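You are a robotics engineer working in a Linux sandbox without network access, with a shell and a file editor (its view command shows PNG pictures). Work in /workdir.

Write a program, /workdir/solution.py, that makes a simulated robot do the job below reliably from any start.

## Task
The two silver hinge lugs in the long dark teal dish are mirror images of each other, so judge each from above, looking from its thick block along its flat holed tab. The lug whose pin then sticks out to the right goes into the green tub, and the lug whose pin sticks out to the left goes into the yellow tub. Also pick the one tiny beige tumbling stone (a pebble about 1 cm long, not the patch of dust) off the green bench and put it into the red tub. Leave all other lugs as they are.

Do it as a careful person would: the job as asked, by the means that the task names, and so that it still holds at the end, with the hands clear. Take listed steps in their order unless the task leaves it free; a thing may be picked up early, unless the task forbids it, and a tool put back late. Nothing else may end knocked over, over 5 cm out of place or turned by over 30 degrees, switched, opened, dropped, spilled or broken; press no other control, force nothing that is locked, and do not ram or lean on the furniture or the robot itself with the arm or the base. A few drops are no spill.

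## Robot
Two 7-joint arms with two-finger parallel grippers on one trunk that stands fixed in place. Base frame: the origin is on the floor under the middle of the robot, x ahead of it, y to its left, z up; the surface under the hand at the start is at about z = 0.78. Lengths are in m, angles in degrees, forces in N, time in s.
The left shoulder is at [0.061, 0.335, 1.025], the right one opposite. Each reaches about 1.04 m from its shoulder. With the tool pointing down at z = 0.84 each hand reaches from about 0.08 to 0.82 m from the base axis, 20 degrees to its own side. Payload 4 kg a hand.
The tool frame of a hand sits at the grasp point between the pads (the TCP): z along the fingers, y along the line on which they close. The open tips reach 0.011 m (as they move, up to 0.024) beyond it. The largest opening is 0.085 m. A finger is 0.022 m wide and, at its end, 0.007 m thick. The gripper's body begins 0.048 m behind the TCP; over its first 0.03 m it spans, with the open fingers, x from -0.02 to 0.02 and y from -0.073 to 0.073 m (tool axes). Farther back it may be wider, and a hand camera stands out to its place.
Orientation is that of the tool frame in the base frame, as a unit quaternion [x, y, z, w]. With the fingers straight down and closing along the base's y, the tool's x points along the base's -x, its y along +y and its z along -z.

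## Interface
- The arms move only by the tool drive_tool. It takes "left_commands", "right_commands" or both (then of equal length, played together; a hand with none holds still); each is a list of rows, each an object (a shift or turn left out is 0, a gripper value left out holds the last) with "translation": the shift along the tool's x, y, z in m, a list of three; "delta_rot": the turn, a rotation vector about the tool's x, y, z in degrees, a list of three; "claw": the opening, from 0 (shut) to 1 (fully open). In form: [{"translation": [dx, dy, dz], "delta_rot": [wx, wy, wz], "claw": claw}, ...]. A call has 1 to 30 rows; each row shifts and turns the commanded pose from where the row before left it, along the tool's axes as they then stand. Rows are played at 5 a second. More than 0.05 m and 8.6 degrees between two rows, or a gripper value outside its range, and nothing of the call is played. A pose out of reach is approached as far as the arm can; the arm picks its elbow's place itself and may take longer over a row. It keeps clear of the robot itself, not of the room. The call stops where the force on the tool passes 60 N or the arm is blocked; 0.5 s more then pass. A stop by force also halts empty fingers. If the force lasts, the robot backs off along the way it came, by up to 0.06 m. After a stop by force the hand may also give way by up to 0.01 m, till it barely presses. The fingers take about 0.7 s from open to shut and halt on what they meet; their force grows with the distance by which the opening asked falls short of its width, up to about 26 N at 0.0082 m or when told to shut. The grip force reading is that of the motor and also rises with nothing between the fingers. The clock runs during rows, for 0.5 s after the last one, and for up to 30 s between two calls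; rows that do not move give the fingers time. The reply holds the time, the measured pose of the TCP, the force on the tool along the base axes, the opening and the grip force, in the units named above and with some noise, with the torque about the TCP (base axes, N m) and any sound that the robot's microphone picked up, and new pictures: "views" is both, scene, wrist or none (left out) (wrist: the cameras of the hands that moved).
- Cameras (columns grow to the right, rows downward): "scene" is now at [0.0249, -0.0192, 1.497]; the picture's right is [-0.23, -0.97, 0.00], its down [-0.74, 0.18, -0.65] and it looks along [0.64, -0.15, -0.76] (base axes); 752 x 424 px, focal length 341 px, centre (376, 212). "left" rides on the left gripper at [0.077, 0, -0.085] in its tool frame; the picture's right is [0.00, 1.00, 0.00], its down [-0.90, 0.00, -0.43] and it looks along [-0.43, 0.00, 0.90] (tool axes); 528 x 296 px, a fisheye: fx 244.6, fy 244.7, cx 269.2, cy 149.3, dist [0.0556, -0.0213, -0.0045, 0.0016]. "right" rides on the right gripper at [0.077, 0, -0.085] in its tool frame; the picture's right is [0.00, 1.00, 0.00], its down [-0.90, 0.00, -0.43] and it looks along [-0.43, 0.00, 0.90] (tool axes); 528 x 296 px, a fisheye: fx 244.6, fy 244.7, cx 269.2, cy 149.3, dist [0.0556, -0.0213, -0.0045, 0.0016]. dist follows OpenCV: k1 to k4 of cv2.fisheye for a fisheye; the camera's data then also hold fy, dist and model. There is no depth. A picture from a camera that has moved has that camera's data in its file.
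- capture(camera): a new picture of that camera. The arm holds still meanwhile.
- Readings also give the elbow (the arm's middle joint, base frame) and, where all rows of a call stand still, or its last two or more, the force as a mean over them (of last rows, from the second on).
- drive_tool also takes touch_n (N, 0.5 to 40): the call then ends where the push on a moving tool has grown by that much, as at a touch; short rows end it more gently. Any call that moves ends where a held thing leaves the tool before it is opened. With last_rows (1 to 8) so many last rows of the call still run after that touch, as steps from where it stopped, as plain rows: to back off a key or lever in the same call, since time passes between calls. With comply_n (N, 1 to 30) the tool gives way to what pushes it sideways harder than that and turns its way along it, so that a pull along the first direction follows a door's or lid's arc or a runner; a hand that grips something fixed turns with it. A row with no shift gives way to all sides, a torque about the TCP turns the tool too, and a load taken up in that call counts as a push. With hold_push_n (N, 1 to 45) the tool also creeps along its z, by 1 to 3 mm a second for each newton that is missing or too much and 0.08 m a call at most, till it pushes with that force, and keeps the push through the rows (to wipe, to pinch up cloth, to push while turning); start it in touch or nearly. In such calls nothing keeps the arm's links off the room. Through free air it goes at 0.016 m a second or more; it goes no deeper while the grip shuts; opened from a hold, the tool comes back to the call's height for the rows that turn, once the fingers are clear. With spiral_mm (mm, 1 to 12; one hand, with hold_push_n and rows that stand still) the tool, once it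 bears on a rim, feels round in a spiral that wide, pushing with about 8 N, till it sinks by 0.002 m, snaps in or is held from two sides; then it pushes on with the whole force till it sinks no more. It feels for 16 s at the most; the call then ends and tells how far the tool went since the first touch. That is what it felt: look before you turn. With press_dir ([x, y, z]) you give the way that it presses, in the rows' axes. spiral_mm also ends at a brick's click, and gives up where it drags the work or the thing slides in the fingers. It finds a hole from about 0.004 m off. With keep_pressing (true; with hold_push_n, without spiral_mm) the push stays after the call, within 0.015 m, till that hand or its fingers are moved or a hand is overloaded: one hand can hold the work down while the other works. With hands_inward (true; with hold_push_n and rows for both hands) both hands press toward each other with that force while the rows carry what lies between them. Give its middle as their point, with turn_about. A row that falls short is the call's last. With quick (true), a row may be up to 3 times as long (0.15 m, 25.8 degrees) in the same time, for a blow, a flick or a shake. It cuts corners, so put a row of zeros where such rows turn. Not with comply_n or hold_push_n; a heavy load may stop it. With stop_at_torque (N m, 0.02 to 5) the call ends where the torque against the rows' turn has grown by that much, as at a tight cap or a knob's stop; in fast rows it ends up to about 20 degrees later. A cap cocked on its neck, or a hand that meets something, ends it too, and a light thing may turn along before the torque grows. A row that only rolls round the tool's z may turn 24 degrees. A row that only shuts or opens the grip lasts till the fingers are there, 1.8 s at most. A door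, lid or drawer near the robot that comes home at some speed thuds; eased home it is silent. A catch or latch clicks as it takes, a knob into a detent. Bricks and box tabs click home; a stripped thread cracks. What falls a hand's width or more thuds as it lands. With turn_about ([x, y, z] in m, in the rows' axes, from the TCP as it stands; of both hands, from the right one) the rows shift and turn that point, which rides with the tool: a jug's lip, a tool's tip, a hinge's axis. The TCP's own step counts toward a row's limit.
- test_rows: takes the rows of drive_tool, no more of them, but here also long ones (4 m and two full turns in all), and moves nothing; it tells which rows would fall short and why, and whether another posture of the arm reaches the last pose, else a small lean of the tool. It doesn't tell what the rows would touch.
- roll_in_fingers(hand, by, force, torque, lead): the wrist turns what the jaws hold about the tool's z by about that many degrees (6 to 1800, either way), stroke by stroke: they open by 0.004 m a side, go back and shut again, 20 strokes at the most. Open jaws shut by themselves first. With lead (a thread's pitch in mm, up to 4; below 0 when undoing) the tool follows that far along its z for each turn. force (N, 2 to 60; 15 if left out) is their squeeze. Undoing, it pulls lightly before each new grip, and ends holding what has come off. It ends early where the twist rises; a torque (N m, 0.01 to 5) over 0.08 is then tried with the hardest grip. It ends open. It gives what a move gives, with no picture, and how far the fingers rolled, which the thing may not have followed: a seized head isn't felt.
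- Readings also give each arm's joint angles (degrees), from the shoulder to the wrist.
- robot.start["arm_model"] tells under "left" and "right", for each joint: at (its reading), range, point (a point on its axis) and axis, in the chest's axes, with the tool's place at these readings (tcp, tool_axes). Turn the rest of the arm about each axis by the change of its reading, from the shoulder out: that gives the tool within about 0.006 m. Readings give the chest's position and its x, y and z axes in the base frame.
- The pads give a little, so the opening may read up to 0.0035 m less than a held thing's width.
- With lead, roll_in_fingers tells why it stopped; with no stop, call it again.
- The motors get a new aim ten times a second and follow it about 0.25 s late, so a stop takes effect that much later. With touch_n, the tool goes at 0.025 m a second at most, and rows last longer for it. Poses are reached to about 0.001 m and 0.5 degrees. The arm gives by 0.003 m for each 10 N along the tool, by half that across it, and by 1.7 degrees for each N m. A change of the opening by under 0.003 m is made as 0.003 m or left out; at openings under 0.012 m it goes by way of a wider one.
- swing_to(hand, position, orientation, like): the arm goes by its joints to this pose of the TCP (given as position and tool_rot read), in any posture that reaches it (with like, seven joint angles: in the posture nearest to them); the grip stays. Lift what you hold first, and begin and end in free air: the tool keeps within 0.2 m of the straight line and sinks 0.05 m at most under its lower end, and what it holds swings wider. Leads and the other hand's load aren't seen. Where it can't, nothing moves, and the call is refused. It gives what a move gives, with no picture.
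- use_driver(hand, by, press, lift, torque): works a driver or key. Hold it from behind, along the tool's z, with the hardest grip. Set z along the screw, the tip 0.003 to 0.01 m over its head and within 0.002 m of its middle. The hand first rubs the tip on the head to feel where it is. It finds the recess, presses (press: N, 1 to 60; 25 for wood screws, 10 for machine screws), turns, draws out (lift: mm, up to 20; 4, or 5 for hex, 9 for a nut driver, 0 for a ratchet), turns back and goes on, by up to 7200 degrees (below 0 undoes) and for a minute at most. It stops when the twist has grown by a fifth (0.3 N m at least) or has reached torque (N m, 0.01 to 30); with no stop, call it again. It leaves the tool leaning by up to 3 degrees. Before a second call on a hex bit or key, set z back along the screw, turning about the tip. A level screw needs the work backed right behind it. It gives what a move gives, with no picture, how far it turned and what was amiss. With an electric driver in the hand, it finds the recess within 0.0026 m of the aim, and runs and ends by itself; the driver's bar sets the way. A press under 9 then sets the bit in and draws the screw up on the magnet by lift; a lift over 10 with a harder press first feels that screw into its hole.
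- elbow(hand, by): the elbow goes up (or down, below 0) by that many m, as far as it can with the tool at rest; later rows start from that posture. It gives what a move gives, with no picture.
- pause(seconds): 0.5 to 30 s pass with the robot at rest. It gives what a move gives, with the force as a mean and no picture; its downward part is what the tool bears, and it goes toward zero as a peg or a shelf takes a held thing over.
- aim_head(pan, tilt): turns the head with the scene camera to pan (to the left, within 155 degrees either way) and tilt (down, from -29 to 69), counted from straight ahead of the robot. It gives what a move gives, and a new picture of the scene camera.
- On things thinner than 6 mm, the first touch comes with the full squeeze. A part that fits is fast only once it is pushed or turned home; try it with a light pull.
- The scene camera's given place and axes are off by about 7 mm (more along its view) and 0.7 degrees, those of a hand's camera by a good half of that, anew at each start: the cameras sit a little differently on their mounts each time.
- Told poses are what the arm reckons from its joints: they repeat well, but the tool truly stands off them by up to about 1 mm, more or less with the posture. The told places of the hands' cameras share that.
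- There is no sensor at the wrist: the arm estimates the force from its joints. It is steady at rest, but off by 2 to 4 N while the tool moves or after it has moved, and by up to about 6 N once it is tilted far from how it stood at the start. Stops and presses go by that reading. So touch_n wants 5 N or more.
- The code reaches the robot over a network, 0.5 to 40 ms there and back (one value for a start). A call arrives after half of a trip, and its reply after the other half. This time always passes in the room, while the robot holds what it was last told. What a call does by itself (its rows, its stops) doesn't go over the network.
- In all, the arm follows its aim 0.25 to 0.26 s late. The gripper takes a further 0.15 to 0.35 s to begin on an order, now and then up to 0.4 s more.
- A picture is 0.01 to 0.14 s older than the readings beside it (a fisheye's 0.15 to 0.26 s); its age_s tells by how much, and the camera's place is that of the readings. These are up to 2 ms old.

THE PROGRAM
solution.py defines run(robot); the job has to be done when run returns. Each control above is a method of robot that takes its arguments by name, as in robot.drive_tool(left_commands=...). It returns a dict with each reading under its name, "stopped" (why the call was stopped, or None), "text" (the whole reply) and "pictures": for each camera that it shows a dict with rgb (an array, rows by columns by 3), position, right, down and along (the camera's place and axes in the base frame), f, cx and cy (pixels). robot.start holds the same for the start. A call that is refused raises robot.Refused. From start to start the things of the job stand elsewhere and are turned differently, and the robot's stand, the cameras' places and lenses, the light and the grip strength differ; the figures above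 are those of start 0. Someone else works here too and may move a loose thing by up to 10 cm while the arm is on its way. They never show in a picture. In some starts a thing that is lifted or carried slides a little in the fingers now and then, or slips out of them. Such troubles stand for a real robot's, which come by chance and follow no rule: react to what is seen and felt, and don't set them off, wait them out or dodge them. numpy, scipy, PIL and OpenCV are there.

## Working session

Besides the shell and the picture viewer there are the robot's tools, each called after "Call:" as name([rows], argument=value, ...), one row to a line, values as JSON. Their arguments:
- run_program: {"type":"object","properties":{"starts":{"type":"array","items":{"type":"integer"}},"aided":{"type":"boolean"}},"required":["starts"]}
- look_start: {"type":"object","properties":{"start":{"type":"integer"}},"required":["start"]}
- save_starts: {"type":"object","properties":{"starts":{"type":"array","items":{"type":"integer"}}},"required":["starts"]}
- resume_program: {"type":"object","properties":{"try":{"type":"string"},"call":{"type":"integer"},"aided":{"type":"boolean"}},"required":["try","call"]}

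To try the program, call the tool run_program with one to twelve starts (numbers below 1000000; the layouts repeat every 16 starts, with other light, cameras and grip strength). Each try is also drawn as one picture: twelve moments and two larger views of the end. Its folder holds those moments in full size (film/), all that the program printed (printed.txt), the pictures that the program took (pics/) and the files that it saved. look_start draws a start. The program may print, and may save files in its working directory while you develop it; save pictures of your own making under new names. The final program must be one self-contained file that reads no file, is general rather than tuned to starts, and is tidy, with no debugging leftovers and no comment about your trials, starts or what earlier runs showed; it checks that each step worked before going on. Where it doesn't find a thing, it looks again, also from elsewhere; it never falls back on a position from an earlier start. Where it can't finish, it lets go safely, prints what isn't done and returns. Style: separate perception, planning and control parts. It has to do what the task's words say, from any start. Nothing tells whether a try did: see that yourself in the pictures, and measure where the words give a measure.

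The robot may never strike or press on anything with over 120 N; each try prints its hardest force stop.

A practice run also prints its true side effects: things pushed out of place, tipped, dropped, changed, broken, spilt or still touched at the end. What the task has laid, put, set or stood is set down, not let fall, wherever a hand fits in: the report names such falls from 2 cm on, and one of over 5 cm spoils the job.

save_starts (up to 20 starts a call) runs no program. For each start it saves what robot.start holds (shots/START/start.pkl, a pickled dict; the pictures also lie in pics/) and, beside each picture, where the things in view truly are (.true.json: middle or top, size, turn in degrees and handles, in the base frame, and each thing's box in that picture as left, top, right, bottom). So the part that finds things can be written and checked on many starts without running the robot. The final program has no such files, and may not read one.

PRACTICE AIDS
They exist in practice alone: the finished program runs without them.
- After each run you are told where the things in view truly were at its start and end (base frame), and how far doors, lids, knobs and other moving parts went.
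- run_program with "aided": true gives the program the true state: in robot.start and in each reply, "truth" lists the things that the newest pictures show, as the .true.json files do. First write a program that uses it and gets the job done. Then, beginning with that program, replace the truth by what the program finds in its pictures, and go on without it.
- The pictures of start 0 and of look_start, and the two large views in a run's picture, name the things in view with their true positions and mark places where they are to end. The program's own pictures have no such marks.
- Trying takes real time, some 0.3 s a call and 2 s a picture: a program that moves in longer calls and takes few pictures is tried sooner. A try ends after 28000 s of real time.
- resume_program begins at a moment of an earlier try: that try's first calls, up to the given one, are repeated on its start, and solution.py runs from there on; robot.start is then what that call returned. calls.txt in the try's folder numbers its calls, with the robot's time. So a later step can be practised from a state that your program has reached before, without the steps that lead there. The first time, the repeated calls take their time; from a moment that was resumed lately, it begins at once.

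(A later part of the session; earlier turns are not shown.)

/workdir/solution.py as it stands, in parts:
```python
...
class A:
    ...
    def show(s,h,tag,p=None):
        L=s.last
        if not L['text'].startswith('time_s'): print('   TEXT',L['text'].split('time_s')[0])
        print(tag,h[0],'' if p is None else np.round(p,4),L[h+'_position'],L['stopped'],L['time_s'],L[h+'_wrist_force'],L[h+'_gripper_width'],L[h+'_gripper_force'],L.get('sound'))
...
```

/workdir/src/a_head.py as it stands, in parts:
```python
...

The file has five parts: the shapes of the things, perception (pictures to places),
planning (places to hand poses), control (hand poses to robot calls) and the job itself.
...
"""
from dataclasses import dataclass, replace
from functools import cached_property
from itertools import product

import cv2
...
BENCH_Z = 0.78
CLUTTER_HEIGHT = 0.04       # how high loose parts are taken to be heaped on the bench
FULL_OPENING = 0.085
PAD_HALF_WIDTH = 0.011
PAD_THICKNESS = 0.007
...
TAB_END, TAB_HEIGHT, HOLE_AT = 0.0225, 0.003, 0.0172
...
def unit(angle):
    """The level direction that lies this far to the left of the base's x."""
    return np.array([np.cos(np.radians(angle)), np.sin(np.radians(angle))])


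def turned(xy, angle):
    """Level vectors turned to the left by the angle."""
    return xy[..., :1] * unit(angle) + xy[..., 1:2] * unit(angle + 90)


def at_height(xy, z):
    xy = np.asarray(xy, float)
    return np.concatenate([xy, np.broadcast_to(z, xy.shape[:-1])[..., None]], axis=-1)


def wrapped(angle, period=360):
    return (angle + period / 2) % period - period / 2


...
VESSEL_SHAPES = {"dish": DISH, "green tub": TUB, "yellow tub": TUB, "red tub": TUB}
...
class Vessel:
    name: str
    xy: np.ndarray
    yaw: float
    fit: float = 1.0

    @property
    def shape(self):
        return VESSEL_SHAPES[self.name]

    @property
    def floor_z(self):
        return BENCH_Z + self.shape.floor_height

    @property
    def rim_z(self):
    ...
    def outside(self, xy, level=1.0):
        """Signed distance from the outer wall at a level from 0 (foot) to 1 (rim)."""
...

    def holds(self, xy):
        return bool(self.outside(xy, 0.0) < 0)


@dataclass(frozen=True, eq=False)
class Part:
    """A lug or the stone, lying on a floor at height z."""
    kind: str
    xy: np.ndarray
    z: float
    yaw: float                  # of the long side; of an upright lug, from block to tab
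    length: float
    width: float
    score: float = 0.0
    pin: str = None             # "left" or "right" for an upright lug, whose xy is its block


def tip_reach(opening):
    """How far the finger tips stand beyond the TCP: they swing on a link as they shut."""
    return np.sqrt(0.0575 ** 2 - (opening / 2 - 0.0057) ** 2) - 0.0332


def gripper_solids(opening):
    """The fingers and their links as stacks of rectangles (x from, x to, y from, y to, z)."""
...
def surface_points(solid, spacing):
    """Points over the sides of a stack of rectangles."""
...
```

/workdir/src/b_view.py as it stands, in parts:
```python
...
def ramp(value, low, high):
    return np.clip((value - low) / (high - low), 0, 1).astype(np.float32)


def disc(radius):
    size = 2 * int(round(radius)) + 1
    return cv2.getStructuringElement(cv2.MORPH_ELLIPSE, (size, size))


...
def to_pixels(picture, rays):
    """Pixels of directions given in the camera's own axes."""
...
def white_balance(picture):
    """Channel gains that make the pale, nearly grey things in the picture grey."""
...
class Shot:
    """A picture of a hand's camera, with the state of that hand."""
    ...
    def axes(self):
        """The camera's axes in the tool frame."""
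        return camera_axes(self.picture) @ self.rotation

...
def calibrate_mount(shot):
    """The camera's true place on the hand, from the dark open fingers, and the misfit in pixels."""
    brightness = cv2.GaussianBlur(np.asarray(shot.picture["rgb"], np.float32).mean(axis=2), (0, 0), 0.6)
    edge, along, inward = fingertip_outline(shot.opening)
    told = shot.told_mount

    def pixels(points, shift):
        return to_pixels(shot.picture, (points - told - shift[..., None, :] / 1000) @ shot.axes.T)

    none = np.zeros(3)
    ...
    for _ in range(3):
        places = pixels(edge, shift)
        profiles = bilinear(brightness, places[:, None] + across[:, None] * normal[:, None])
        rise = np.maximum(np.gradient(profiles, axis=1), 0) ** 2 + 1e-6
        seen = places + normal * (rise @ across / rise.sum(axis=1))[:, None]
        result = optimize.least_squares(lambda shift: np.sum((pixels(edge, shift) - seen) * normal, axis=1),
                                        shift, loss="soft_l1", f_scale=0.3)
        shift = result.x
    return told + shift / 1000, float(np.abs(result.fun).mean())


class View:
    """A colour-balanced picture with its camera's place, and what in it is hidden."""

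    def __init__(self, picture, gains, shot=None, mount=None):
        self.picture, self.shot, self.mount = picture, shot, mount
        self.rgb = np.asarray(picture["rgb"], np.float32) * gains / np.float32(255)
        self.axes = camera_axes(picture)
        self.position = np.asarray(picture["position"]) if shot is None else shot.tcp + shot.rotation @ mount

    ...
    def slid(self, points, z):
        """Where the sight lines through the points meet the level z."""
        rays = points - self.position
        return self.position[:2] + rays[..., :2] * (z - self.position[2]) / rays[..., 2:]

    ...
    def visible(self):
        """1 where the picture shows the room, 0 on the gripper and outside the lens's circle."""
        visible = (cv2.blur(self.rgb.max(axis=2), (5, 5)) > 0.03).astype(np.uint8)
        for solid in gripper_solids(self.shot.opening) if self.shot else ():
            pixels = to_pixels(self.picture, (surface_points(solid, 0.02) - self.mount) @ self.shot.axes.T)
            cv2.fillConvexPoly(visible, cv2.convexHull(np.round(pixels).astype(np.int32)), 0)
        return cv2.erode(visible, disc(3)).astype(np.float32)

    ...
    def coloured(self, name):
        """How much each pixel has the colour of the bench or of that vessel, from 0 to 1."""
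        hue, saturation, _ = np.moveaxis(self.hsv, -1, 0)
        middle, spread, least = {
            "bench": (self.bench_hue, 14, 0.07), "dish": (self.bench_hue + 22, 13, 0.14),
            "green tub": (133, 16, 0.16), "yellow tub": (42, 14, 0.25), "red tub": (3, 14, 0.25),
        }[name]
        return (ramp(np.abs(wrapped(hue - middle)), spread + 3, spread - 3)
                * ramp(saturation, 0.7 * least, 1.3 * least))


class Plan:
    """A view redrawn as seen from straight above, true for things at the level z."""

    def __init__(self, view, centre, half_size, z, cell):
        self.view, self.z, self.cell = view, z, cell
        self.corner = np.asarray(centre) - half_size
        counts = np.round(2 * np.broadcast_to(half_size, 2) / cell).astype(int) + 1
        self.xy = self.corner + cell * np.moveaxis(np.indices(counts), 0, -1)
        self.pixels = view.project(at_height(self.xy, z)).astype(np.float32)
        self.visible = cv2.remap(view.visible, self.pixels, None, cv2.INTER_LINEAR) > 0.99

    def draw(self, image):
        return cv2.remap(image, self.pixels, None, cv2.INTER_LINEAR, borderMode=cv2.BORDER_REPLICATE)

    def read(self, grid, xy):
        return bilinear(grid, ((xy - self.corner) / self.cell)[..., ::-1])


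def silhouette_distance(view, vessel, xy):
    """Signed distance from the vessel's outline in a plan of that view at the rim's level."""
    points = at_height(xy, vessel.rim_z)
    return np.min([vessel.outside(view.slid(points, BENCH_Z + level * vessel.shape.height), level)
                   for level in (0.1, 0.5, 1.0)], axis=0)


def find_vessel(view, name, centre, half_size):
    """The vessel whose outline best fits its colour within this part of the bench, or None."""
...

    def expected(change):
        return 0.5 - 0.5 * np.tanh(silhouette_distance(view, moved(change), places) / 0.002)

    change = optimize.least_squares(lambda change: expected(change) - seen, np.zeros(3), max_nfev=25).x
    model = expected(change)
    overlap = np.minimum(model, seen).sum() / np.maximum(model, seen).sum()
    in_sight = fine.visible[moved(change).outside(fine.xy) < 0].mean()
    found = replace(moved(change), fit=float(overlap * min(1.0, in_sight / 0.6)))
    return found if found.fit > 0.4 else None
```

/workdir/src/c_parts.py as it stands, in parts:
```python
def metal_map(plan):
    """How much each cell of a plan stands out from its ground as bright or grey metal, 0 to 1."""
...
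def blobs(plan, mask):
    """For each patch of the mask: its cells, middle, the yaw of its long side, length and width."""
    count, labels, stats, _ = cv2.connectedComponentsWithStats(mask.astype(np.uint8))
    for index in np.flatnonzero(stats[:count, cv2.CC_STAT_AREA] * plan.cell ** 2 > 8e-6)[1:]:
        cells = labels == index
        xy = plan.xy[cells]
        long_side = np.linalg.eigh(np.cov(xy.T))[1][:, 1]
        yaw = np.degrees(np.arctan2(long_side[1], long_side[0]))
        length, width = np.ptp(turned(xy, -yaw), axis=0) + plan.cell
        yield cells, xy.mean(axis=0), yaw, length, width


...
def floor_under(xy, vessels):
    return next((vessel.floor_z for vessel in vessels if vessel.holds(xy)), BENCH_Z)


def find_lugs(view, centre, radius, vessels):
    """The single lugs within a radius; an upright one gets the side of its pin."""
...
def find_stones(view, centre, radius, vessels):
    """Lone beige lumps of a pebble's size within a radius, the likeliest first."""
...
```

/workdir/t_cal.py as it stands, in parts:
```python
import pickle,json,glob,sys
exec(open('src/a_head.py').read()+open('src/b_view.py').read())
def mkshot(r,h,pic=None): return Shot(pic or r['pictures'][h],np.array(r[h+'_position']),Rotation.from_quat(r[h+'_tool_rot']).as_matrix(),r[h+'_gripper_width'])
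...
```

```bash
cd /workdir && python - <<'E'
s=open('src/a_head.py').read()
s=s.replace('''from dataclasses import dataclass, replace
from functools import cached_property
from itertools import product
''','''from dataclasses import dataclass, field, replace
from functools import cached_property, lru_cache
from itertools import chain, islice, product
''')
s=s.replace('''CLUTTER_HEIGHT = 0.04       # how high loose parts are taken to be heaped on the bench
''','')
s=s.replace('''    fit: float = 1.0

    @property
    def shape(self):''','''    fit: float = 1.0            # how well its outline fitted the picture, from 0 to 1
    doubt: float = 0.0          # how far off its place may be

    @property
    def shape(self):''')
s=s.replace('''    def holds(self, xy):
        return bool(self.outside(xy, 0.0) < 0)
''','''    def holds(self, xy):
        return bool(self.outside(xy, 0.0) < 0)

    def wall_height(self, xy):
        """The height of the sloping wall over each place; 0 on the floor and beside the vessel."""
        from_foot, from_rim = self.outside(xy, 0.0), self.outside(xy)
        level = np.clip((from_foot + self.shape.wall) / (from_foot - from_rim), 0, 1)
        return np.where(from_rim < 0.003, level * self.shape.height, 0.0)
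''')
s=s.replace('''    score: float = 0.0
    pin: str = None ''','''    score: float = 0.0          # how well it fitted an upright lug or a stone, from 0 to 1
    pin: str = None ''')
open('src/a_head.py','w').write(s)

s=open('src/b_view.py').read()
s=s.replace('''    """The camera's true place on the hand, from the dark open fingers, and the misfit in pixels."""''','''    """How far the camera sits from its told place, by the dark open fingers, and the misfit in pixels."""''')
s=s.replace("    return told + shift / 1000, float(np.abs(result.fun).mean())","    return shift / 1000, float(np.abs(result.fun).mean())")
s=s.replace('''    def __init__(self, picture, gains, shot=None, mount=None):
        self.picture, self.shot, self.mount = picture, shot, mount
''','''    def __init__(self, picture, gains, shot=None, shift=None):
        self.picture, self.shot, self.shift = picture, shot, shift
''')
s=s.replace("np.asarray(picture[\"position\"]) if shot is None else shot.tcp + shot.rotation @ mount","np.asarray(picture[\"position\"]) + (shot.rotation @ shift if shot else 0)")
s=s.replace('''            pixels = to_pixels(self.picture, (surface_points(solid, 0.02) - self.mount) @ self.shot.axes.T)
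''','''            rays = surface_points(solid, 0.02) - self.shot.told_mount - self.shift
            pixels = to_pixels(self.picture, rays @ self.shot.axes.T)
''')
s=s.replace('''class Plan:
''','''class HandCamera:
    """Turns the shots of one hand into views, with its colour cast and mounting error taken out."""

    def __init__(self, shot):
        self.gains = white_balance(shot.picture)
        self.shift, self.misfit = np.zeros(3), np.inf
        self.calibrate(shot)

    @property
    def calibrated(self):
        return self.misfit < 0.8

    def calibrate(self, shot):
        if shot.opening > FULL_OPENING - 0.005:
            shift, misfit = calibrate_mount(shot)
            if misfit < self.misfit:
                self.shift, self.misfit = shift, misfit

    def view(self, shot):
        return View(shot.picture, self.gains, shot, self.shift)


class Plan:
''')
s=s.replace('''    found = replace(moved(change), fit=float(overlap * min(1.0, in_sight / 0.6)))
    return found if found.fit > 0.4 else None
''','''    fit = float(overlap * min(1.0, in_sight / 0.6))
    slant = np.linalg.norm(xy - view.position[:2]) / (view.position[2] - BENCH_Z)
    doubt = 0.003 + 0.012 * slant ** 2 + 0.06 * max(0.0, 0.85 - fit) + (0.0 if view.shot else 0.03)
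    return replace(moved(change), fit=fit, doubt=doubt) if fit > 0.4 else None
''')
open('src/b_view.py','w').write(s)

s=open('src/c_parts.py').read()
s=s.replace('''        length, width = np.ptp(turned(xy, -yaw), axis=0) + plan.cell
        yield cells, xy.mean(axis=0), yaw, length, width
''','''        local = turned(xy, -yaw)
        length, width = np.ptp(local, axis=0) + plan.cell
        yield cells, turned(local.min(axis=0) + local.max(axis=0), yaw) / 2, yaw, length, width
''')
s=s.replace('''    count, labels, stats, _ = cv2.connectedComponentsWithStats(mask.astype(np.uint8))
    for index in np.flatnonzero(stats[:count, cv2.CC_STAT_AREA] * plan.cell ** 2 > 8e-6)[1:]:''','''    _, labels, stats, _ = cv2.connectedComponentsWithStats(mask.astype(np.uint8))
    for index in 1 + np.flatnonzero(stats[1:, cv2.CC_STAT_AREA] * plan.cell ** 2 > 8e-6):''')
s=s.rstrip()+'''


def find_clutter(view, centre, radius, vessels):
    """Points on whatever pale or metal things lie loose on the bench or in a vessel."""
    plan = Plan(view, centre, radius, BENCH_Z + 0.008, 0.001)
    metal = cv2.morphologyEx((metal_map(plan) > 0.5).astype(np.uint8), cv2.MORPH_OPEN, disc(1))
    xy = plan.xy[::2, ::2][metal[::2, ::2] > 0]
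    for vessel in vessels:
        at_rim = view.slid(at_height(xy, plan.z), vessel.rim_z)
        on_floor = (vessel.outside(xy, 0.0) < 0) & (vessel.outside(at_rim) < -0.012)
        xy = xy[on_floor | (silhouette_distance(view, vessel, at_rim) > 0.005 + vessel.doubt / 2)]
    return xy


class Bench:
    """What is known of the bench: where the vessels stand and where other parts lie."""

    def __init__(self):
        self.by_name = {}
        self.others = np.empty((0, 2))

    @property
    def vessels(self):
        return list(self.by_name.values())

    def note_vessel(self, view, name, centre, half_size):
        """Look for a vessel and keep the sighting if it is better than the last or shows a move."""
        seen, known = find_vessel(view, name, centre, half_size), self.by_name.get(name)
        if seen is None:
            return None
        moved = known and seen.fit > 0.6 and np.linalg.norm(seen.xy - known.xy) > seen.doubt + known.doubt
        if not known or moved or seen.doubt < known.doubt + 0.003:
            self.by_name[name] = seen
        return seen

    def note_vessels(self, view, centre):
        """Bring the vessels around a place up to date; returns those seen, by name."""
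        seen = {}
        for name in VESSEL_SHAPES:
            known = self.by_name.get(name)
            if known is None or np.linalg.norm(known.xy - centre) < 0.26:
                seen[name] = self.note_vessel(view, name, known.xy if known else centre, 0.14)
        return seen

    def note_others(self, view, centre):
        """Remember the parts that lie on the open bench, so as not to take them for a fallen lug."""
        xy = find_clutter(view, centre, 0.25, self.vessels)
        for vessel in self.vessels:
            xy = xy[vessel.outside(xy) > 0]
        self.others = np.concatenate([self.others, xy])

    def is_other(self, part):
        return part.z == BENCH_Z and np.sum(np.linalg.norm(self.others - part.xy, axis=1) < 0.010) > 5


'''
open('src/c_parts.py','w').write(s)
E
cat > src/d_plan.py <<'E'
# ======================================================================================
# Planning
# ======================================================================================

SHOULDERS = {"left": np.array([0.061, 0.335, 1.025]), "right": np.array([0.061, -0.335, 1.025])}
WRIST_BEHIND_TCP, WRIST_REACH = 0.31, 0.70
CAMERA_MOUNT = np.array([0.077, 0.0, -0.085])
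CAMERA_SOLID = [(-0.055, 0.098, -0.035, 0.035, -0.084), (-0.055, 0.098, -0.035, 0.035, -0.090)]
FINGERS_DOWN = Rotation.from_quat([0, 1, 0, 0])
CARRY_Z = BENCH_Z + 0.105       # a TCP this high takes the tips and their load over all rims and heaps
SURVEY_Z = BENCH_Z + 0.21
PARKING = {"left": np.array([0.42, 0.42, 1.05]), "right": np.array([0.42, -0.42, 1.05])}
LEAST_CLEARANCE = 0.002


def lean_rotation(lean):
    return Rotation.from_rotvec(np.radians([lean[1], -lean[0], 0]))


@dataclass(frozen=True, eq=False)
class Pose:
    """A place of the TCP with the fingers down, turned by a yaw and then leant along a level vector."""
    point: np.ndarray
    yaw: float
    lean: np.ndarray = field(default_factory=lambda: np.zeros(2))

    @classmethod
    def from_reading(cls, point, rotation, near_yaw):
        pointing = rotation.apply([0, 0, 1])
        slope = max(np.linalg.norm(pointing[:2]), 1e-9)
        lean = pointing[:2] / slope * np.degrees(np.arctan2(slope, -pointing[2]))
        yaw = np.degrees((lean_rotation(lean).inv() * rotation * FINGERS_DOWN.inv()).as_rotvec()[2])
        return cls(np.asarray(point, float), near_yaw + wrapped(yaw - near_yaw), lean)

    @cached_property
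    def rotation(self):
        return lean_rotation(self.lean) * Rotation.from_euler("z", self.yaw, degrees=True) * FINGERS_DOWN

    def place(self, tool_points):
        return self.point + self.rotation.apply(tool_points)

    def raised(self, by):
        return replace(self, point=self.point + (0, 0, by))

    def clear(self):
        """The same pose, lifted to the carrying height if it is lower."""
        return self.raised(max(0.0, CARRY_Z - self.point[2]))

    def toward(self, other, share):
        return Pose(self.point + share * (other.point - self.point), self.yaw + share * (other.yaw - self.yaw),
                    self.lean + share * (other.lean - self.lean))

    def gap(self, other):
        """The distance to another pose, and a bound on the turn to it."""
        return (np.linalg.norm(other.point - self.point),
                abs(other.yaw - self.yaw) + np.linalg.norm(other.lean - self.lean))


@dataclass(frozen=True)
class Reach:
    """Where a hand can get to, and how far its last joint lets it turn from its present yaw."""
    hand: str
    yaw: float
    least_yaw: float
    most_yaw: float

    def allows(self, pose):
        wrist = pose.clear().place([0, 0, -WRIST_BEHIND_TCP])
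        return np.linalg.norm(wrist - SHOULDERS[self.hand]) < WRIST_REACH

    def yaws(self, yaw, period):
        """The yaws in range that differ from this one by whole periods."""
        return np.arange(self.least_yaw + (yaw - self.least_yaw) % period, self.most_yaw, period)

    def turn_cost(self, yaw):
        """Small turns are best, and so is a camera on the robot's side of the hand."""
        return (abs(yaw - self.yaw) + abs(wrapped(yaw))) / 250

    def leant(self, xy, pose_for):
        """The pose with the least outward lean that is in reach, or None."""
        outward = xy - SHOULDERS[self.hand][:2]
        poses = (pose_for(lean * outward / np.linalg.norm(outward)) for lean in range(0, 40, 3))
        return next(filter(self.allows, poses), None)


@lru_cache(maxsize=None)
def gripper_points(opening):
    solids = gripper_solids(opening) + [CAMERA_SOLID]
    return np.concatenate([surface_points(solid, 0.005) for solid in solids])


class Obstacles:
    """The room left for the gripper around a place, between vessel walls and loose parts."""
    CELL, HALF_SIZE, TOP = 0.002, 0.16, 0.09

    def __init__(self, centre, vessels, clutter):
        self.corner = at_height(centre - self.HALF_SIZE, BENCH_Z)
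        count = round(2 * self.HALF_SIZE / self.CELL) + 1
        xy = self.corner[:2] + self.CELL * np.moveaxis(np.indices((count, count)), 0, -1)
        cells = np.round((clutter - self.corner[:2]) / self.CELL).astype(int)
        heaped = np.zeros((count, count), np.uint8)
        heaped[tuple(cells[np.all((cells >= 0) & (cells < count), axis=1)].T)] = 1
        heaped = cv2.morphologyEx(cv2.dilate(heaped, disc(1)), cv2.MORPH_CLOSE, disc(3))
        heights = heaped * np.minimum(0.02 + 0.6 * ndimage.distance_transform_edt(heaped, self.CELL), 0.055)
        heights = np.max([heights] + [vessel.wall_height(xy) for vessel in vessels], axis=0)
        free = np.arange(0, self.TOP, self.CELL) >= heights[..., None]
        self.gaps = ndimage.distance_transform_edt(free, self.CELL) if not free.all() else free * self.TOP

    def clearance(self, pose, opening):
        cells = np.round((pose.place(gripper_points(round(opening, 3))) - self.corner) / self.CELL).astype(int)
        return self.gaps[tuple(np.clip(cells, 0, np.subtract(self.gaps.shape, 1)).T)].min()


@dataclass(frozen=True)
class Hold:
    """A way to take a part: where and along which line the pads close, and what they should meet."""
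    centre: np.ndarray
    closing_yaw: float
    opening: float
    touch_z: float              # the level on which the open finger tips come to rest
    widths: tuple               # the least and the most opening of a good grip
    cost: float


@dataclass(frozen=True)
class Approach:
    """A pose in which the hand touches down, with its opening there."""
    pose: Pose
    opening: float
    widths: tuple
    cost: float


def holds_for(part):
    if part.kind == "stone":
        centre = at_height(part.xy, part.z + 0.003)
        return [Hold(centre, part.yaw + 90 + turn, opening, part.z, (0.003, 0.013), abs(turn) / 90 + cost)
                for turn in range(-75, 91, 15) for opening, cost in ((0.022, 0.0), (0.016, 0.7))]
    centre = at_height(part.xy, part.z + 0.006)
    if part.pin:
        to_pin = at_height(unit(part.yaw + (90 if part.pin == "left" else -90)), 0)
        return [Hold(centre, part.yaw, 0.022, part.z + TAB_HEIGHT, (0.007, 0.014), 0.0),
                Hold(centre + 0.005 * to_pin, part.yaw + 90, 0.032, part.z, (0.015, 0.024), 1.5)]
    return [Hold(centre, part.yaw + 90 + turn, span + 0.012, part.z, (0.002, span + 0.004), cost)
            for turn, span, cost in ((0, part.width, 0.0), (20, part.length, 1.0), (-20, part.length, 1.0),
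                                     (90, part.length, 2.0))]


def resting_pose(centre, touch_z, opening, yaw, lean, slide=0.0):
    """The pose with a pad's lowest corner at touch_z and the centre between the pads.

    Also returns how deep behind the finger tips the centre then lies.
    """
    pose = Pose(np.zeros(3), yaw, lean)
    tip, outer = tip_reach(opening), opening / 2 + PAD_THICKNESS
    corners = [(x, y, tip) for x in (-PAD_HALF_WIDTH, PAD_HALF_WIDTH) for y in (-outer, outer)]
    tcp_z = touch_z - pose.place(corners)[:, 2].min()
    sideways, pointing = pose.place([(slide, 0, 0), (0, 0, 1)])
    along = (centre[2] - tcp_z - sideways[2]) / pointing[2]
    return replace(pose, point=centre - sideways - along * pointing), tip - along


def crowding_cost(clearance):
    return 8 * float(ramp(clearance, 0.013, LEAST_CLEARANCE)) ** 2


def plan_grasps(reach, part, obstacles):
    """The ways to take a part that keep the gripper clear of other things, the best first."""
    leans = [(0, 0)] + [(in_plane, across) for in_plane in range(-28, 29, 7) for across in (-16, -8, 0, 8, 16)
                        if in_plane or across]
    grasps = []
    for hold in holds_for(part):
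        for yaw, lean, slide in product(reach.yaws(hold.closing_yaw + 90, 180), leans, (0.0, -0.005, 0.005)):
            cost = hold.cost + reach.turn_cost(yaw) + abs(lean[0]) / 14 + abs(lean[1]) / 6 + abs(slide) / 0.008
            if len(grasps) > 20 and cost > min(grasp.cost for grasp in grasps) + 2:
                continue
            pose, depth = resting_pose(hold.centre, hold.touch_z, hold.opening, yaw,
                                       turned(np.array(lean, float), yaw), slide)
            if depth < 0.0 or not reach.allows(pose):
                continue
            clearance = obstacles.clearance(pose, hold.opening)
            if clearance > LEAST_CLEARANCE:
                cost += crowding_cost(clearance) + 2 * float(ramp(depth, 0.003, 0.0))
                grasps.append(Approach(pose, hold.opening, hold.widths, cost))
    return sorted(grasps, key=lambda grasp: grasp.cost)


def plan_set_downs(reach, xy, floor_z, held_width, obstacles):
    """The poses that set a held part down near a place, with room to open; the best first."""
    opening = held_width + 0.011
    set_downs = []
    for offset, yaw in product(product((0.0, -0.015, 0.015), repeat=2), reach.yaws(reach.yaw, 15)):
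        centre = at_height(xy + offset, floor_z + 0.004)
        pose = reach.leant(xy, lambda lean: resting_pose(centre, floor_z, opening, yaw, lean)[0])
        clearance = obstacles.clearance(pose, opening) if pose else 0.0
        if clearance > 2 * LEAST_CLEARANCE:
            cost = (crowding_cost(clearance - 0.008) + reach.turn_cost(yaw) + np.linalg.norm(offset) / 0.03
                    + np.linalg.norm(pose.lean) / 20)
            set_downs.append(Approach(pose, opening, (0.0, opening), cost))
    return sorted(set_downs, key=lambda set_down: set_down.cost)


def hiding_cost(camera, xy, vessels):
    """How much vessel walls hide a place on the bench from a camera."""
    cost = 0.0
    for vessel in vessels:
        at_rim = xy + (camera[:2] - xy) * vessel.shape.height / (camera[2] - BENCH_Z)
        cost += 3 * float(ramp(vessel.outside(at_rim) * (-1 if vessel.holds(xy) else 1), 0.018, 0.0))
    return cost


def plan_looks(reach, xy, z, vessels, yaw=None):
    """Poses at a height from which the hand's camera sees a place beside the fingers, the best first."""
    wanted = reach.yaw if yaw is None else yaw
    looks = []
    for yaw, beyond in product(reach.yaws(wanted, 15), (0.025, 0.06)):
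        def aimed(lean):
            pose = Pose(at_height(xy + beyond * unit(yaw), BENCH_Z), yaw, lean)
            pointing = pose.rotation.apply([0, 0, 1])
            return replace(pose, point=pose.point + pointing * (z - BENCH_Z) / pointing[2])

        pose = reach.leant(xy, aimed)
        if pose:
            cost = (2 * abs(yaw - wanted) + abs(wrapped(yaw))) / 250 + 10 * beyond
            looks.append((cost + hiding_cost(pose.place(CAMERA_MOUNT), xy, vessels), pose))
    return [pose for _, pose in sorted(looks, key=lambda look: look[0])]


def places_around(xy):
    """A place and its surroundings, as a search goes through them."""
    return [xy + offset for offset in ((0, 0), (0, 0.09), (0, -0.09), (0.08, 0), (-0.08, 0), (0, 0.2), (0, -0.2))]


def places_over_bench(first):
    """Places whose surveys together cover the bench in reach, the nearest to the first one first."""
    places = [np.array(xy) for xy in product((0.58, 0.74), np.arange(-0.54, 0.55, 0.18))]
    return sorted(places, key=lambda xy: np.linalg.norm(xy - first))


def hand_for(xy):
    return "left" if xy[1] > 0 else "right"


E
cat > src/e_control.py <<'E'
# ======================================================================================
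# Control
# ======================================================================================

ROWS_PER_SECOND, ROWS_PER_CALL, TURN_PER_ROW = 5, 30, 7.0
TRAVEL_SPEED, CARRY_SPEED, LOWERING_SPEED, FEELING_SPEED = 0.2, 0.1, 0.025, 0.005
IDLE_OPENING = 0.022
EMPTY_WIDTH = 0.0015
STILL_ROW = {"translation": [0.0, 0.0, 0.0]}


class Setback(Exception):
    """A step did not work; it may be tried again after a new look."""


class Dropped(Setback):
    """The held part has left the fingers."""


def rows_between(start, goal, count):
    """Equal rows that take the tool from one pose to another."""
    poses = [start.toward(goal, share) for share in np.linspace(0, 1, count + 1)]
    return [{"translation": before.rotation.inv().apply(after.point - before.point).tolist(),
             "delta_rot": np.degrees((before.rotation.inv() * after.rotation).as_rotvec()).tolist()}
            for before, after in zip(poses, poses[1:])]


class Arm:
    """One arm with its gripper and camera."""

    def __init__(self, robot, hand):
        self.robot, self.hand = robot, hand
        self.holding = False
        self.pose = Pose(np.zeros(3), 0.0)
        self.read(robot.start)
        model = robot.start["arm_model"][hand]
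        self.wrist_range = np.array(model["range"][-1])
        self.wrist_sense = -np.sign(np.dot(model["axis"][-1], model["tool_axes"][2]))

    def read(self, reply):
        rotation = Rotation.from_quat(reply[f"{self.hand}_tool_rot"])
        self.pose = Pose.from_reading(reply[f"{self.hand}_position"], rotation, self.pose.yaw)
        self.opening = reply[f"{self.hand}_gripper_width"]
        self.wrist_angle = reply[f"{self.hand}_joint angles"][-1]

    @property
    def reach(self):
        least, most = sorted(self.pose.yaw + self.wrist_sense * (self.wrist_range - self.wrist_angle))
        return Reach(self.hand, self.pose.yaw, least - 10, most + 10)

    def shot(self, reply=None):
        picture = (reply or self.robot.capture(camera=self.hand))["pictures"][self.hand]
        return Shot(picture, self.pose.point, self.pose.rotation.as_matrix(), self.opening)

    def drive(self, rows, **options):
        """Play rows; returns why they were stopped, if they were."""
        try:
            reply = self.robot.drive_tool(**{f"{self.hand}_commands": rows}, **options)
        except self.robot.Refused as refusal:
            raise Setback(f"the {self.hand} arm refused a move: {refusal}") from refusal
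        self.read(reply)
        if self.holding and (self.opening < EMPTY_WIDTH or "left the tool" in (reply["stopped"] or "")):
            self.holding = False
            raise Dropped("it slipped out of the fingers")
        return reply["stopped"]

    def can_follow(self, route):
        rows = []
        for start, goal in zip([self.pose] + route, route):
            rows += rows_between(start, goal, 1 + int(start.gap(goal)[1] / 40))
        return "fall short" not in self.robot.test_rows(**{f"{self.hand}_commands": rows})["text"]

    def move(self, goal, speed, touch=None):
        """Go straight to a pose. With a touch force, end at a touch instead and return True."""
        for _ in range(8):
            distance, turn = self.pose.gap(goal)
            count = int(np.ceil(max(distance / speed * ROWS_PER_SECOND, turn / TURN_PER_ROW, 1)))
            rows = rows_between(self.pose, goal, count)[:ROWS_PER_CALL - 2]
            stopped = self.drive(rows, touch_n=touch) if touch else self.drive(rows + [STILL_ROW] * 2)
            if stopped and touch:
                return True
            if stopped:
                raise Setback(f"the {self.hand} arm was stopped: {stopped}")
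            distance, turn = self.pose.gap(goal)
            if distance < 0.0015 and turn < 1.5:
                return False
            if count == 1:
                break
        if distance > 0.005 or turn > 4:
            raise Setback(f"the {self.hand} arm did not get to its goal")
        return False

    def rise(self):
        if self.pose.point[2] < CARRY_Z - 0.005:
            self.move(self.pose.clear(), CARRY_SPEED)

    def travel(self, goal):
        """Go to a pose in free air, over whatever stands on the bench."""
        self.rise()
        self.move(goal, CARRY_SPEED if self.holding else TRAVEL_SPEED)

    def choose(self, options, route_of, what):
        """The first of some options whose route the arm can follow."""
        for option in islice(options, 40):
            if self.can_follow(route_of(option)):
                return option
        raise Setback(f"the {self.hand} hand has no clear way {what}")

    def feel_down(self, expected, margin):
        """Sink till something is met near the expected pose; returns how far above it that was."""
        self.move(expected.raised(margin), LOWERING_SPEED, touch=9)
        height = np.inf
        for _ in range(4):
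            if not self.move(expected.raised(-0.007), FEELING_SPEED, touch=5):
                raise Setback("the hand felt no floor where it should be")
            before, height = height, self.pose.point[2] - expected.point[2]
            if height < 0.0015 or abs(height - before) < 0.001:
                break
            self.move(self.pose.raised(0.004), LOWERING_SPEED)
        return height

    def set_opening(self, opening):
        self.holding = False
        if abs(opening - self.opening) > 0.002:
            self.drive([{"claw": min(opening / FULL_OPENING, 1.0)}])

    def pick(self, grasp):
        self.set_opening(grasp.opening)
        self.travel(grasp.pose.clear())
        if self.feel_down(grasp.pose, 0.006) > 0.004:
            raise Setback("a finger met something on the way down")
        self.move(self.pose.raised(0.001 + tip_reach(0.01) - tip_reach(grasp.opening)), LOWERING_SPEED)
        self.set_opening(0.0)
        least, most = grasp.widths
        if not least < self.opening < most:
            width = self.opening
            self.set_opening(grasp.opening)
            raise Setback(f"the fingers shut to {width * 1000:.0f} mm, which is no good grip")
        self.holding = True
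        self.rise()

    def put(self, set_down):
        self.travel(set_down.pose.clear())
        if self.feel_down(set_down.pose, 0.012) > 0.02:
            raise Setback("the hand met something well above the floor")
        self.move(self.pose.raised(0.0005), LOWERING_SPEED)
        self.set_opening(set_down.opening)
        self.rise()


E
cat > src/f_job.py <<'E'
# ======================================================================================
# The job
# ======================================================================================

ATTEMPTS = 10


@dataclass(eq=False)
class Errand:
    """One part and the tub it belongs in."""
    label: str
    tub: str
    pin: str = None             # the side of a lug's pin; None for the stone
    xy: np.ndarray = None       # where the part was last seen, set down or lost
    handled: bool = False       # the fingers have been at it, so it may lie any way up
    set_down: bool = False      # it was last let go on the floor of its tub
    done: bool = False


class Job:
    def __init__(self, robot):
        self.arms = {hand: Arm(robot, hand) for hand in SHOULDERS}
        shots = {hand: arm.shot(robot.start) for hand, arm in self.arms.items()}
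        self.cameras = {hand: HandCamera(shot) for hand, shot in shots.items()}
        self.lugs = [Errand("the lug with its pin to the right", "green tub", "right"),
                     Errand("the lug with its pin to the left", "yellow tub", "left")]
        self.errands = self.lugs + [Errand("the stone", "red tub")]
        self.bench = Bench()
        self.arm = None
        scene = robot.start["pictures"]["scene"]
        views = [View(scene, white_balance(scene))] + [self.cameras[hand].view(shots[hand]) for hand in shots]
        for view, name in product(views, VESSEL_SHAPES):
            self.bench.note_vessel(view, name, (0.65, 0.0), (0.3, 0.7))

    # ---- moving and looking

    def park(self, arm):
        if np.linalg.norm(arm.pose.point - PARKING[arm.hand]) > 0.01:
            arm.rise()
            reach = arm.reach
            poses = [Pose(PARKING[arm.hand], yaw) for yaw in sorted(reach.yaws(0, 15), key=reach.turn_cost)]
            arm.travel(arm.choose(poses, lambda pose: [pose], "to its resting place"))

    def use(self, hand):
        """Work with this hand from now on, with the other out of its way."""
        self.arm = self.arms[hand]
        for arm in self.arms.values():
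            if arm is not self.arm:
                self.park(arm)

    def view(self, xy):
        """A view from where the hand is, and the vessels that it shows around a place."""
        arm, camera = self.arm, self.cameras[self.arm.hand]
        if not (camera.calibrated or arm.holding):
            arm.set_opening(FULL_OPENING)
            camera.calibrate(arm.shot())
        if not arm.holding:
            arm.set_opening(IDLE_OPENING)
        view = camera.view(arm.shot())
        return view, self.bench.note_vessels(view, xy)

    def look(self, xy, z, yaw=None):
        arm = self.arm
        arm.rise()
        poses = plan_looks(arm.reach, xy, z, self.bench.vessels, yaw)
        arm.travel(arm.choose(poses, lambda pose: [pose], "to look there"))
        return self.view(xy)

    def survey(self, places):
        """Views from high over each of the places that a hand can get to."""
        for xy in places:
            if not self.arm or not self.arm.holding:
                self.use(hand_for(xy))
            try:
                yield (xy, *self.look(xy, SURVEY_Z))
            except Dropped:
                raise
            except Setback:
                continue

    # ---- finding

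    def locate_vessel(self, name):
        """Find a vessel from above; returns the view that shows it, and its middle."""
        known = self.bench.by_name.get(name)
        first = known.xy if known else np.array([0.6, 0.0])
        for xy, view, seen in self.survey(chain(places_around(first) if known else (), places_over_bench(first))):
            vessel = seen.get(name) or self.bench.note_vessel(view, name, xy, 0.25)
            if vessel and np.linalg.norm(vessel.xy - xy) > 0.04:
                view, seen = self.look(vessel.xy, SURVEY_Z)
                vessel = seen.get(name)
            if vessel and vessel.fit > 0.65:
                return view, vessel.xy
        raise Setback(f"the {name} was not found")

    def sightings(self, errand, view, xy, radius):
        """What in a view may be the errand's part, the likeliest first."""
        vessels = self.bench.vessels
        if errand.pin is None:
            return [stone for stone in find_stones(view, xy, radius, vessels) if stone.score > 0.45]
        lugs = find_lugs(view, xy, radius, vessels)
        twin = next(other for other in self.lugs if other is not errand)
        dish = self.bench.by_name["dish"]
        if not errand.handled:
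            judged = [lug for lug in lugs if lug.pin and dish.outside(lug.xy) < 0.05]
            if not twin.handled:
                twin.xy = next((lug.xy for lug in judged if lug.pin == twin.pin and dish.holds(lug.xy)), twin.xy)
            found = sorted((lug for lug in judged if lug.pin == errand.pin), key=lambda lug: dish.outside(lug.xy))
            if found or not twin.done:
                return found
            lugs = [lug for lug in lugs if dish.holds(lug.xy)]

        def is_twin(lug):
            if twin.done:
                return self.bench.by_name[twin.tub].holds(lug.xy)
            return twin.xy is not None and np.linalg.norm(lug.xy - twin.xy) < 0.012

        lugs = [lug for lug in lugs if not is_twin(lug) and not self.bench.is_other(lug)]
        lugs.sort(key=lambda lug: ((errand.pin, None, twin.pin).index(lug.pin), np.linalg.norm(lug.xy - xy)))
        return [lug if lug.pin == errand.pin and lug.score > 0.85 else replace(lug, pin=None) for lug in lugs]

    def search(self, errand):
        """Sightings of the errand's part, in views from ever farther around its last place."""
        first = errand.xy if errand.xy is not None else self.bench.by_name["dish" if errand.pin else errand.tub].xy
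        places = chain(places_around(first), () if errand.pin else places_over_bench(first))
        for xy, view, _ in self.survey(places):
            yield from self.sightings(errand, view, xy, 0.22)

    def obstacles(self, view, part):
        clutter = find_clutter(view, part.xy, 0.12, self.bench.vessels)
        middle = part.xy + (0.008 * unit(part.yaw) if part.pin else 0)
        clutter = clutter[np.linalg.norm(clutter - middle, axis=1) > part.length / 2 + 0.007]
        return Obstacles(part.xy, self.bench.vessels, clutter)

    def close_in(self, errand, part):
        """Look at a sighting from close by till it stays put; returns the part and its grasp, or None."""
        yaw = None
        for _ in range(5):
            view, _ = self.look(part.xy, CARRY_Z, yaw)
            before, part = part, next(iter(self.sightings(errand, view, part.xy, 0.1)), None)
            if part is None:
                return None
            errand.xy = part.xy
            grasps = plan_grasps(self.arm.reach, part, self.obstacles(view, part))
            grasp = self.arm.choose(grasps, lambda grasp: [grasp.pose.clear(), grasp.pose], "to the part")
            yaw = grasp.pose.yaw
            if np.linalg.norm(part.xy - before.xy) < 0.004 and abs(yaw - self.arm.pose.yaw) < 50:
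                return grasp
        raise Setback("it did not stay in one place")

    def lies_in_tub(self, errand):
        """Whether the part is seen in its tub, from close by or else from higher up."""
        for z, turn in ((CARRY_Z, 0), (SURVEY_Z, 0), (CARRY_Z, 60), (CARRY_Z, -60)):
            view, _ = self.look(self.bench.by_name[errand.tub].xy, z, self.arm.pose.yaw + turn)
            tub = self.bench.by_name[errand.tub]
            if any(tub.holds(part.xy) for part in self.sightings(errand, view, tub.xy, 0.08)):
                return True
        return False

    # ---- handling

    def take(self, errand):
        for part in self.search(errand):
            grasp = self.close_in(errand, part)
            if grasp:
                errand.handled, errand.set_down = True, False
                self.arm.pick(grasp)
                return
        raise Setback("it was not found")

    def set_down_at(self, xy, floor_z):
        arm = self.arm
        obstacles = Obstacles(xy, self.bench.vessels, self.bench.others)
        set_downs = plan_set_downs(arm.reach, xy, floor_z, arm.opening, obstacles)
        return arm.choose(set_downs, lambda set_down: [set_down.pose.clear(), set_down.pose], "down")

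    def bring(self, errand):
        """Carry the held part over its tub, see that the tub is still there, and set the part down."""
        arm = self.arm
        for _ in range(5):
            tub = self.bench.by_name[errand.tub]
            arm.travel(self.set_down_at(tub.xy, tub.floor_z).pose.clear())
            seen = self.view(tub.xy)[1].get(errand.tub)
            if seen is None or seen.fit < 0.6:
                self.locate_vessel(errand.tub)
            elif np.linalg.norm(seen.xy - tub.xy) < 0.012:
                tub = self.bench.by_name[errand.tub]
                errand.xy = tub.xy
                arm.put(self.set_down_at(tub.xy, tub.floor_z))
                errand.set_down = True
                return
        raise Setback(f"the {errand.tub} did not stay in one place")

    def prepare(self, errand):
        """See where the part is to come from and go to, and what else lies there."""
        for name in (errand.tub, "dish") if errand.pin else (errand.tub,):
            view, xy = self.locate_vessel(name)
            self.bench.note_others(view, xy)

    def put_back(self, errand):
        """Set a part that is still held down where it was taken, rather than let it fall."""
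        self.arm.put(self.set_down_at(errand.xy, floor_under(errand.xy, self.bench.vessels)))

    def deliver(self, errand):
        self.prepare(errand)
        for _ in range(ATTEMPTS):
            try:
                if not self.arm.holding:
                    self.take(errand)
                self.bring(errand)
                if self.lies_in_tub(errand):
                    errand.done = True
                    return
                raise Setback(f"it is not seen in the {errand.tub}")
            except Setback as setback:
                print(f"{errand.label}: {setback}")
                if isinstance(setback, Dropped):
                    errand.xy = self.arm.pose.point[:2]
        if self.arm.holding:
            self.put_back(errand)

    def run(self):
        for errand in self.errands:
            try:
                self.deliver(errand)
            except Setback as setback:
                print(f"{errand.label}: {setback}")
        for arm in self.arms.values():
            try:
                self.park(arm)
            except Setback as setback:
                print(setback)
        for errand in self.errands:
            print(f"{'Done' if errand.done else 'NOT DONE'}: {errand.label} into the {errand.tub}")


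def run(robot):
    Job(robot).run()
E
cat > harness.py <<'E'


# ---------------- dev harness ----------------
import pickle as _pk, builtins as _b, traceback as _tb, time as _tm
_out = open('out.txt', 'w')
_log = []
def _w(*a): _b.print(*a, file=_out, flush=True)
def print(*a): _w('PRINT', *a); _b.print(*a)
class _Spy:
    def __init__(s, r): s._r = r; s.start = r.start; s.Refused = r.Refused
    def __getattr__(s, n):
        f = getattr(s._r, n)
        def g(**k):
            r = f(**k)
            h = 'left' if 'left_commands' in k else 'right'
            if n == 'drive_tool':
                _w('  drive', h[0], len(k[h + '_commands']), k.get('touch_n'), 't', r['time_s'], r[h + '_position'], 'w', r[h + '_gripper_width'], 'F', r[h + '_wrist_force'], 'j7', r[h + '_joint angles'][6], (r['stopped'] or '')[:75], r.get('sound') or '')
            elif n == 'test_rows':
                if 'every row' not in r['text']: _w('  test', r['text'][:150])
            elif n == 'capture': s.last = r
            return r
        return g
def _wrap(owner, name, show):
    f = getattr(owner, name) if owner else globals()[name]
    def g(*a, **k):
        r = f(*a, **k); show(r, *a); return r
    if owner: setattr(owner, name, g)
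    else: globals()[name] = g
def _P(p): return '%s (%.4f %.4f %.3f) yaw %.0f %.0fx%.0f s%.2f %s' % (p.kind, *p.xy, p.z, p.yaw, p.length * 1e3, p.width * 1e3, p.score, p.pin)
def _showview(r, job, xy):
    v, seen = r; T = job.arm.robot.last.get('truth')
    _log.append(dict(hand=job.arm.hand, picture=v.picture, tcp=v.shot.tcp, rotation=v.shot.rotation, opening=v.shot.opening, shift=v.shift, gains=job.cameras[job.arm.hand].gains, xy=xy, truth=T, vessels=[(x.name, x.xy, x.yaw, x.fit, x.doubt) for x in job.bench.vessels]))
    _w('VIEW', len(_log) - 1, np.round(xy, 3), 'yaw %.0f lean %.0f' % (job.arm.pose.yaw, np.linalg.norm(job.arm.pose.lean)), ' | '.join('%s (%.3f %.3f) %.0f f%.2f d%.0f' % (n[:3], *s.xy, s.yaw, s.fit, s.doubt * 1e3) for n, s in seen.items() if s))
_wrap(Job, 'view', _showview)
for _n in ('find_lugs', 'find_stones'): _wrap(None, _n, lambda r, *a: _w('   found', ' | '.join(map(_P, r))))
for _n in ('plan_grasps', 'plan_set_downs'): _wrap(None, _n, lambda r, *a, _n=_n: _w('  ', _n, len(r), *(['best', r[0].pose.point.round(4), 'yaw %.0f' % r[0].pose.yaw, r[0].pose.lean.round(0), 'open %.3f cost %.2f clear %.3f' % (r[0].opening, r[0].cost, a[-1].clearance(r[0].pose, r[0].opening))] if r else [])))
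_wrap(Arm, 'feel_down', lambda r, *a: _w('   felt %.4f' % r))
_wrap(None, 'calibrate_mount', lambda r, *a: _w('   calib', (r[0] * 1e3).round(1), round(r[1], 2)))
#EXTRA
_run = run
def run(robot):
    try: _run(_Spy(robot))
    except BaseException: _w(_tb.format_exc()); raise
    finally: _pk.dump(_log, open('log.pkl', 'wb'))
E
cat > build.sh <<'E'
#!/bin/bash
cd /workdir
cat src/[a-z]_*.py > pure.py
if [ "$1" = pure ]; then cp pure.py solution.py; else python - "$1" <<'P'
import sys
h=open('harness.py').read()
if sys.argv[1]: h=h.replace('#EXTRA',open(sys.argv[1]).read())
open('solution.py','w').write(open('pure.py').read()+h)
P
fi
python -m py_compile solution.py && wc -l pure.py
E
chmod +x build.sh; ./build.sh; python -c "import scipy,sys,numpy,cv2;print(scipy.__version__,sys.version,numpy.__version__,cv2.__version__)"; python -m pyflakes pure.py 2>&1 | head
```

```text
1208 pure.py
1.16.1 3.13.15 (main, Aug  5 2026, 12:25:43) [GCC 15.3.0] 2.3.5 4.12.0
python3.13: No module named pyflakes
```

Call:
run_program(starts=[0])

```text
start 0: the program ran to its end; ended at 130 s after 108 calls; force stops 0; side effects: none; picture: runs/008_start0/film.png
truly, at the start (base frame, m): hinge lug middle [0.605, -0.32, 0.792], turned -90.0 degrees; good tub middle [0.77, -0.18, 0.807], turned -90.0 degrees; mirrored hinge lug middle [0.615, -0.38, 0.792], turned -90.0 degrees; mirror tub middle [0.766, -0.371, 0.807], turned -25.0 degrees; scrap tub middle [0.575, 0.12, 0.807], turned -90.0 degrees; dark teal weighing dish middle [0.61, -0.34, 0.802], turned -90.0 degrees; hinge lug middle [0.675, 0.048, 0.798], turned -35.0 degrees; hinge lug middle [0.679, 0.03, 0.793], turned -19.0 degrees; hinge lug middle [0.676, 0.06, 0.788], turned -56.0 degrees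; hinge lug middle [0.689, 0.083, 0.794], turned -132.0 degrees; hinge lug middle [0.689, 0.018, 0.8], turned 131.0 degrees; hinge lug middle [0.69, -0.013, 0.808], turned 80.0 degrees; hinge lug middle [0.701, 0.06, 0.796], turned 23.0 degrees; hinge lug middle [0.686, 0.018, 0.79], turned -140.0 degrees; hinge lug middle [0.707, 0.032, 0.808], turned 140.0 degrees; hinge lug middle [0.713, 0.059, 0.793], turned 137.0 degrees
truly, at the end (base frame, m): good tub middle [0.77, -0.18, 0.807], turned -90.0 degrees; mirrored hinge lug middle [0.788, -0.374, 0.792], turned -32.0 degrees; mirror tub middle [0.766, -0.371, 0.807], turned -25.0 degrees; tumbling stone middle [0.572, 0.119, 0.787], turned 178.0 degrees; scrap tub middle [0.575, 0.12, 0.807], turned -90.0 degrees; hinge lug middle [0.574, 0.418, 0.788], turned -108.0 degrees; hinge lug middle [0.591, 0.371, 0.794], turned 119.0 degrees; hinge lug middle [0.603, 0.341, 0.799], turned -160.0 degrees; hinge lug middle [0.58, 0.338, 0.788], turned 67.0 degrees; hinge lug middle [0.584, 0.347, 0.792], turned -84.0 degrees; hinge lug middle [0.599, 0.427, 0.79], turned 64.0 degrees; hinge lug middle [0.599, 0.398, 0.79], turned 70.0 degrees; hinge lug middle [0.617, 0.357, 0.807], turned 88.0 degrees; dark teal weighing dish middle [0.61, -0.34, 0.802], turned -90.0 degrees; hinge lug middle [0.588, 0.333, 0.794], turned 135.0 degrees; hinge lug middle [0.637, 0.408, 0.797], turned -36.0 degrees
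truly, parts that move: count key slides from 0 (shut) to 5 (open) mm: -0 at the start, -0 to -0 on the way, -0 at the end
Done: the lug with its pin to the right into the green tub
Done: the lug with its pin to the left into the yellow tub
Done: the stone into the red tub
```

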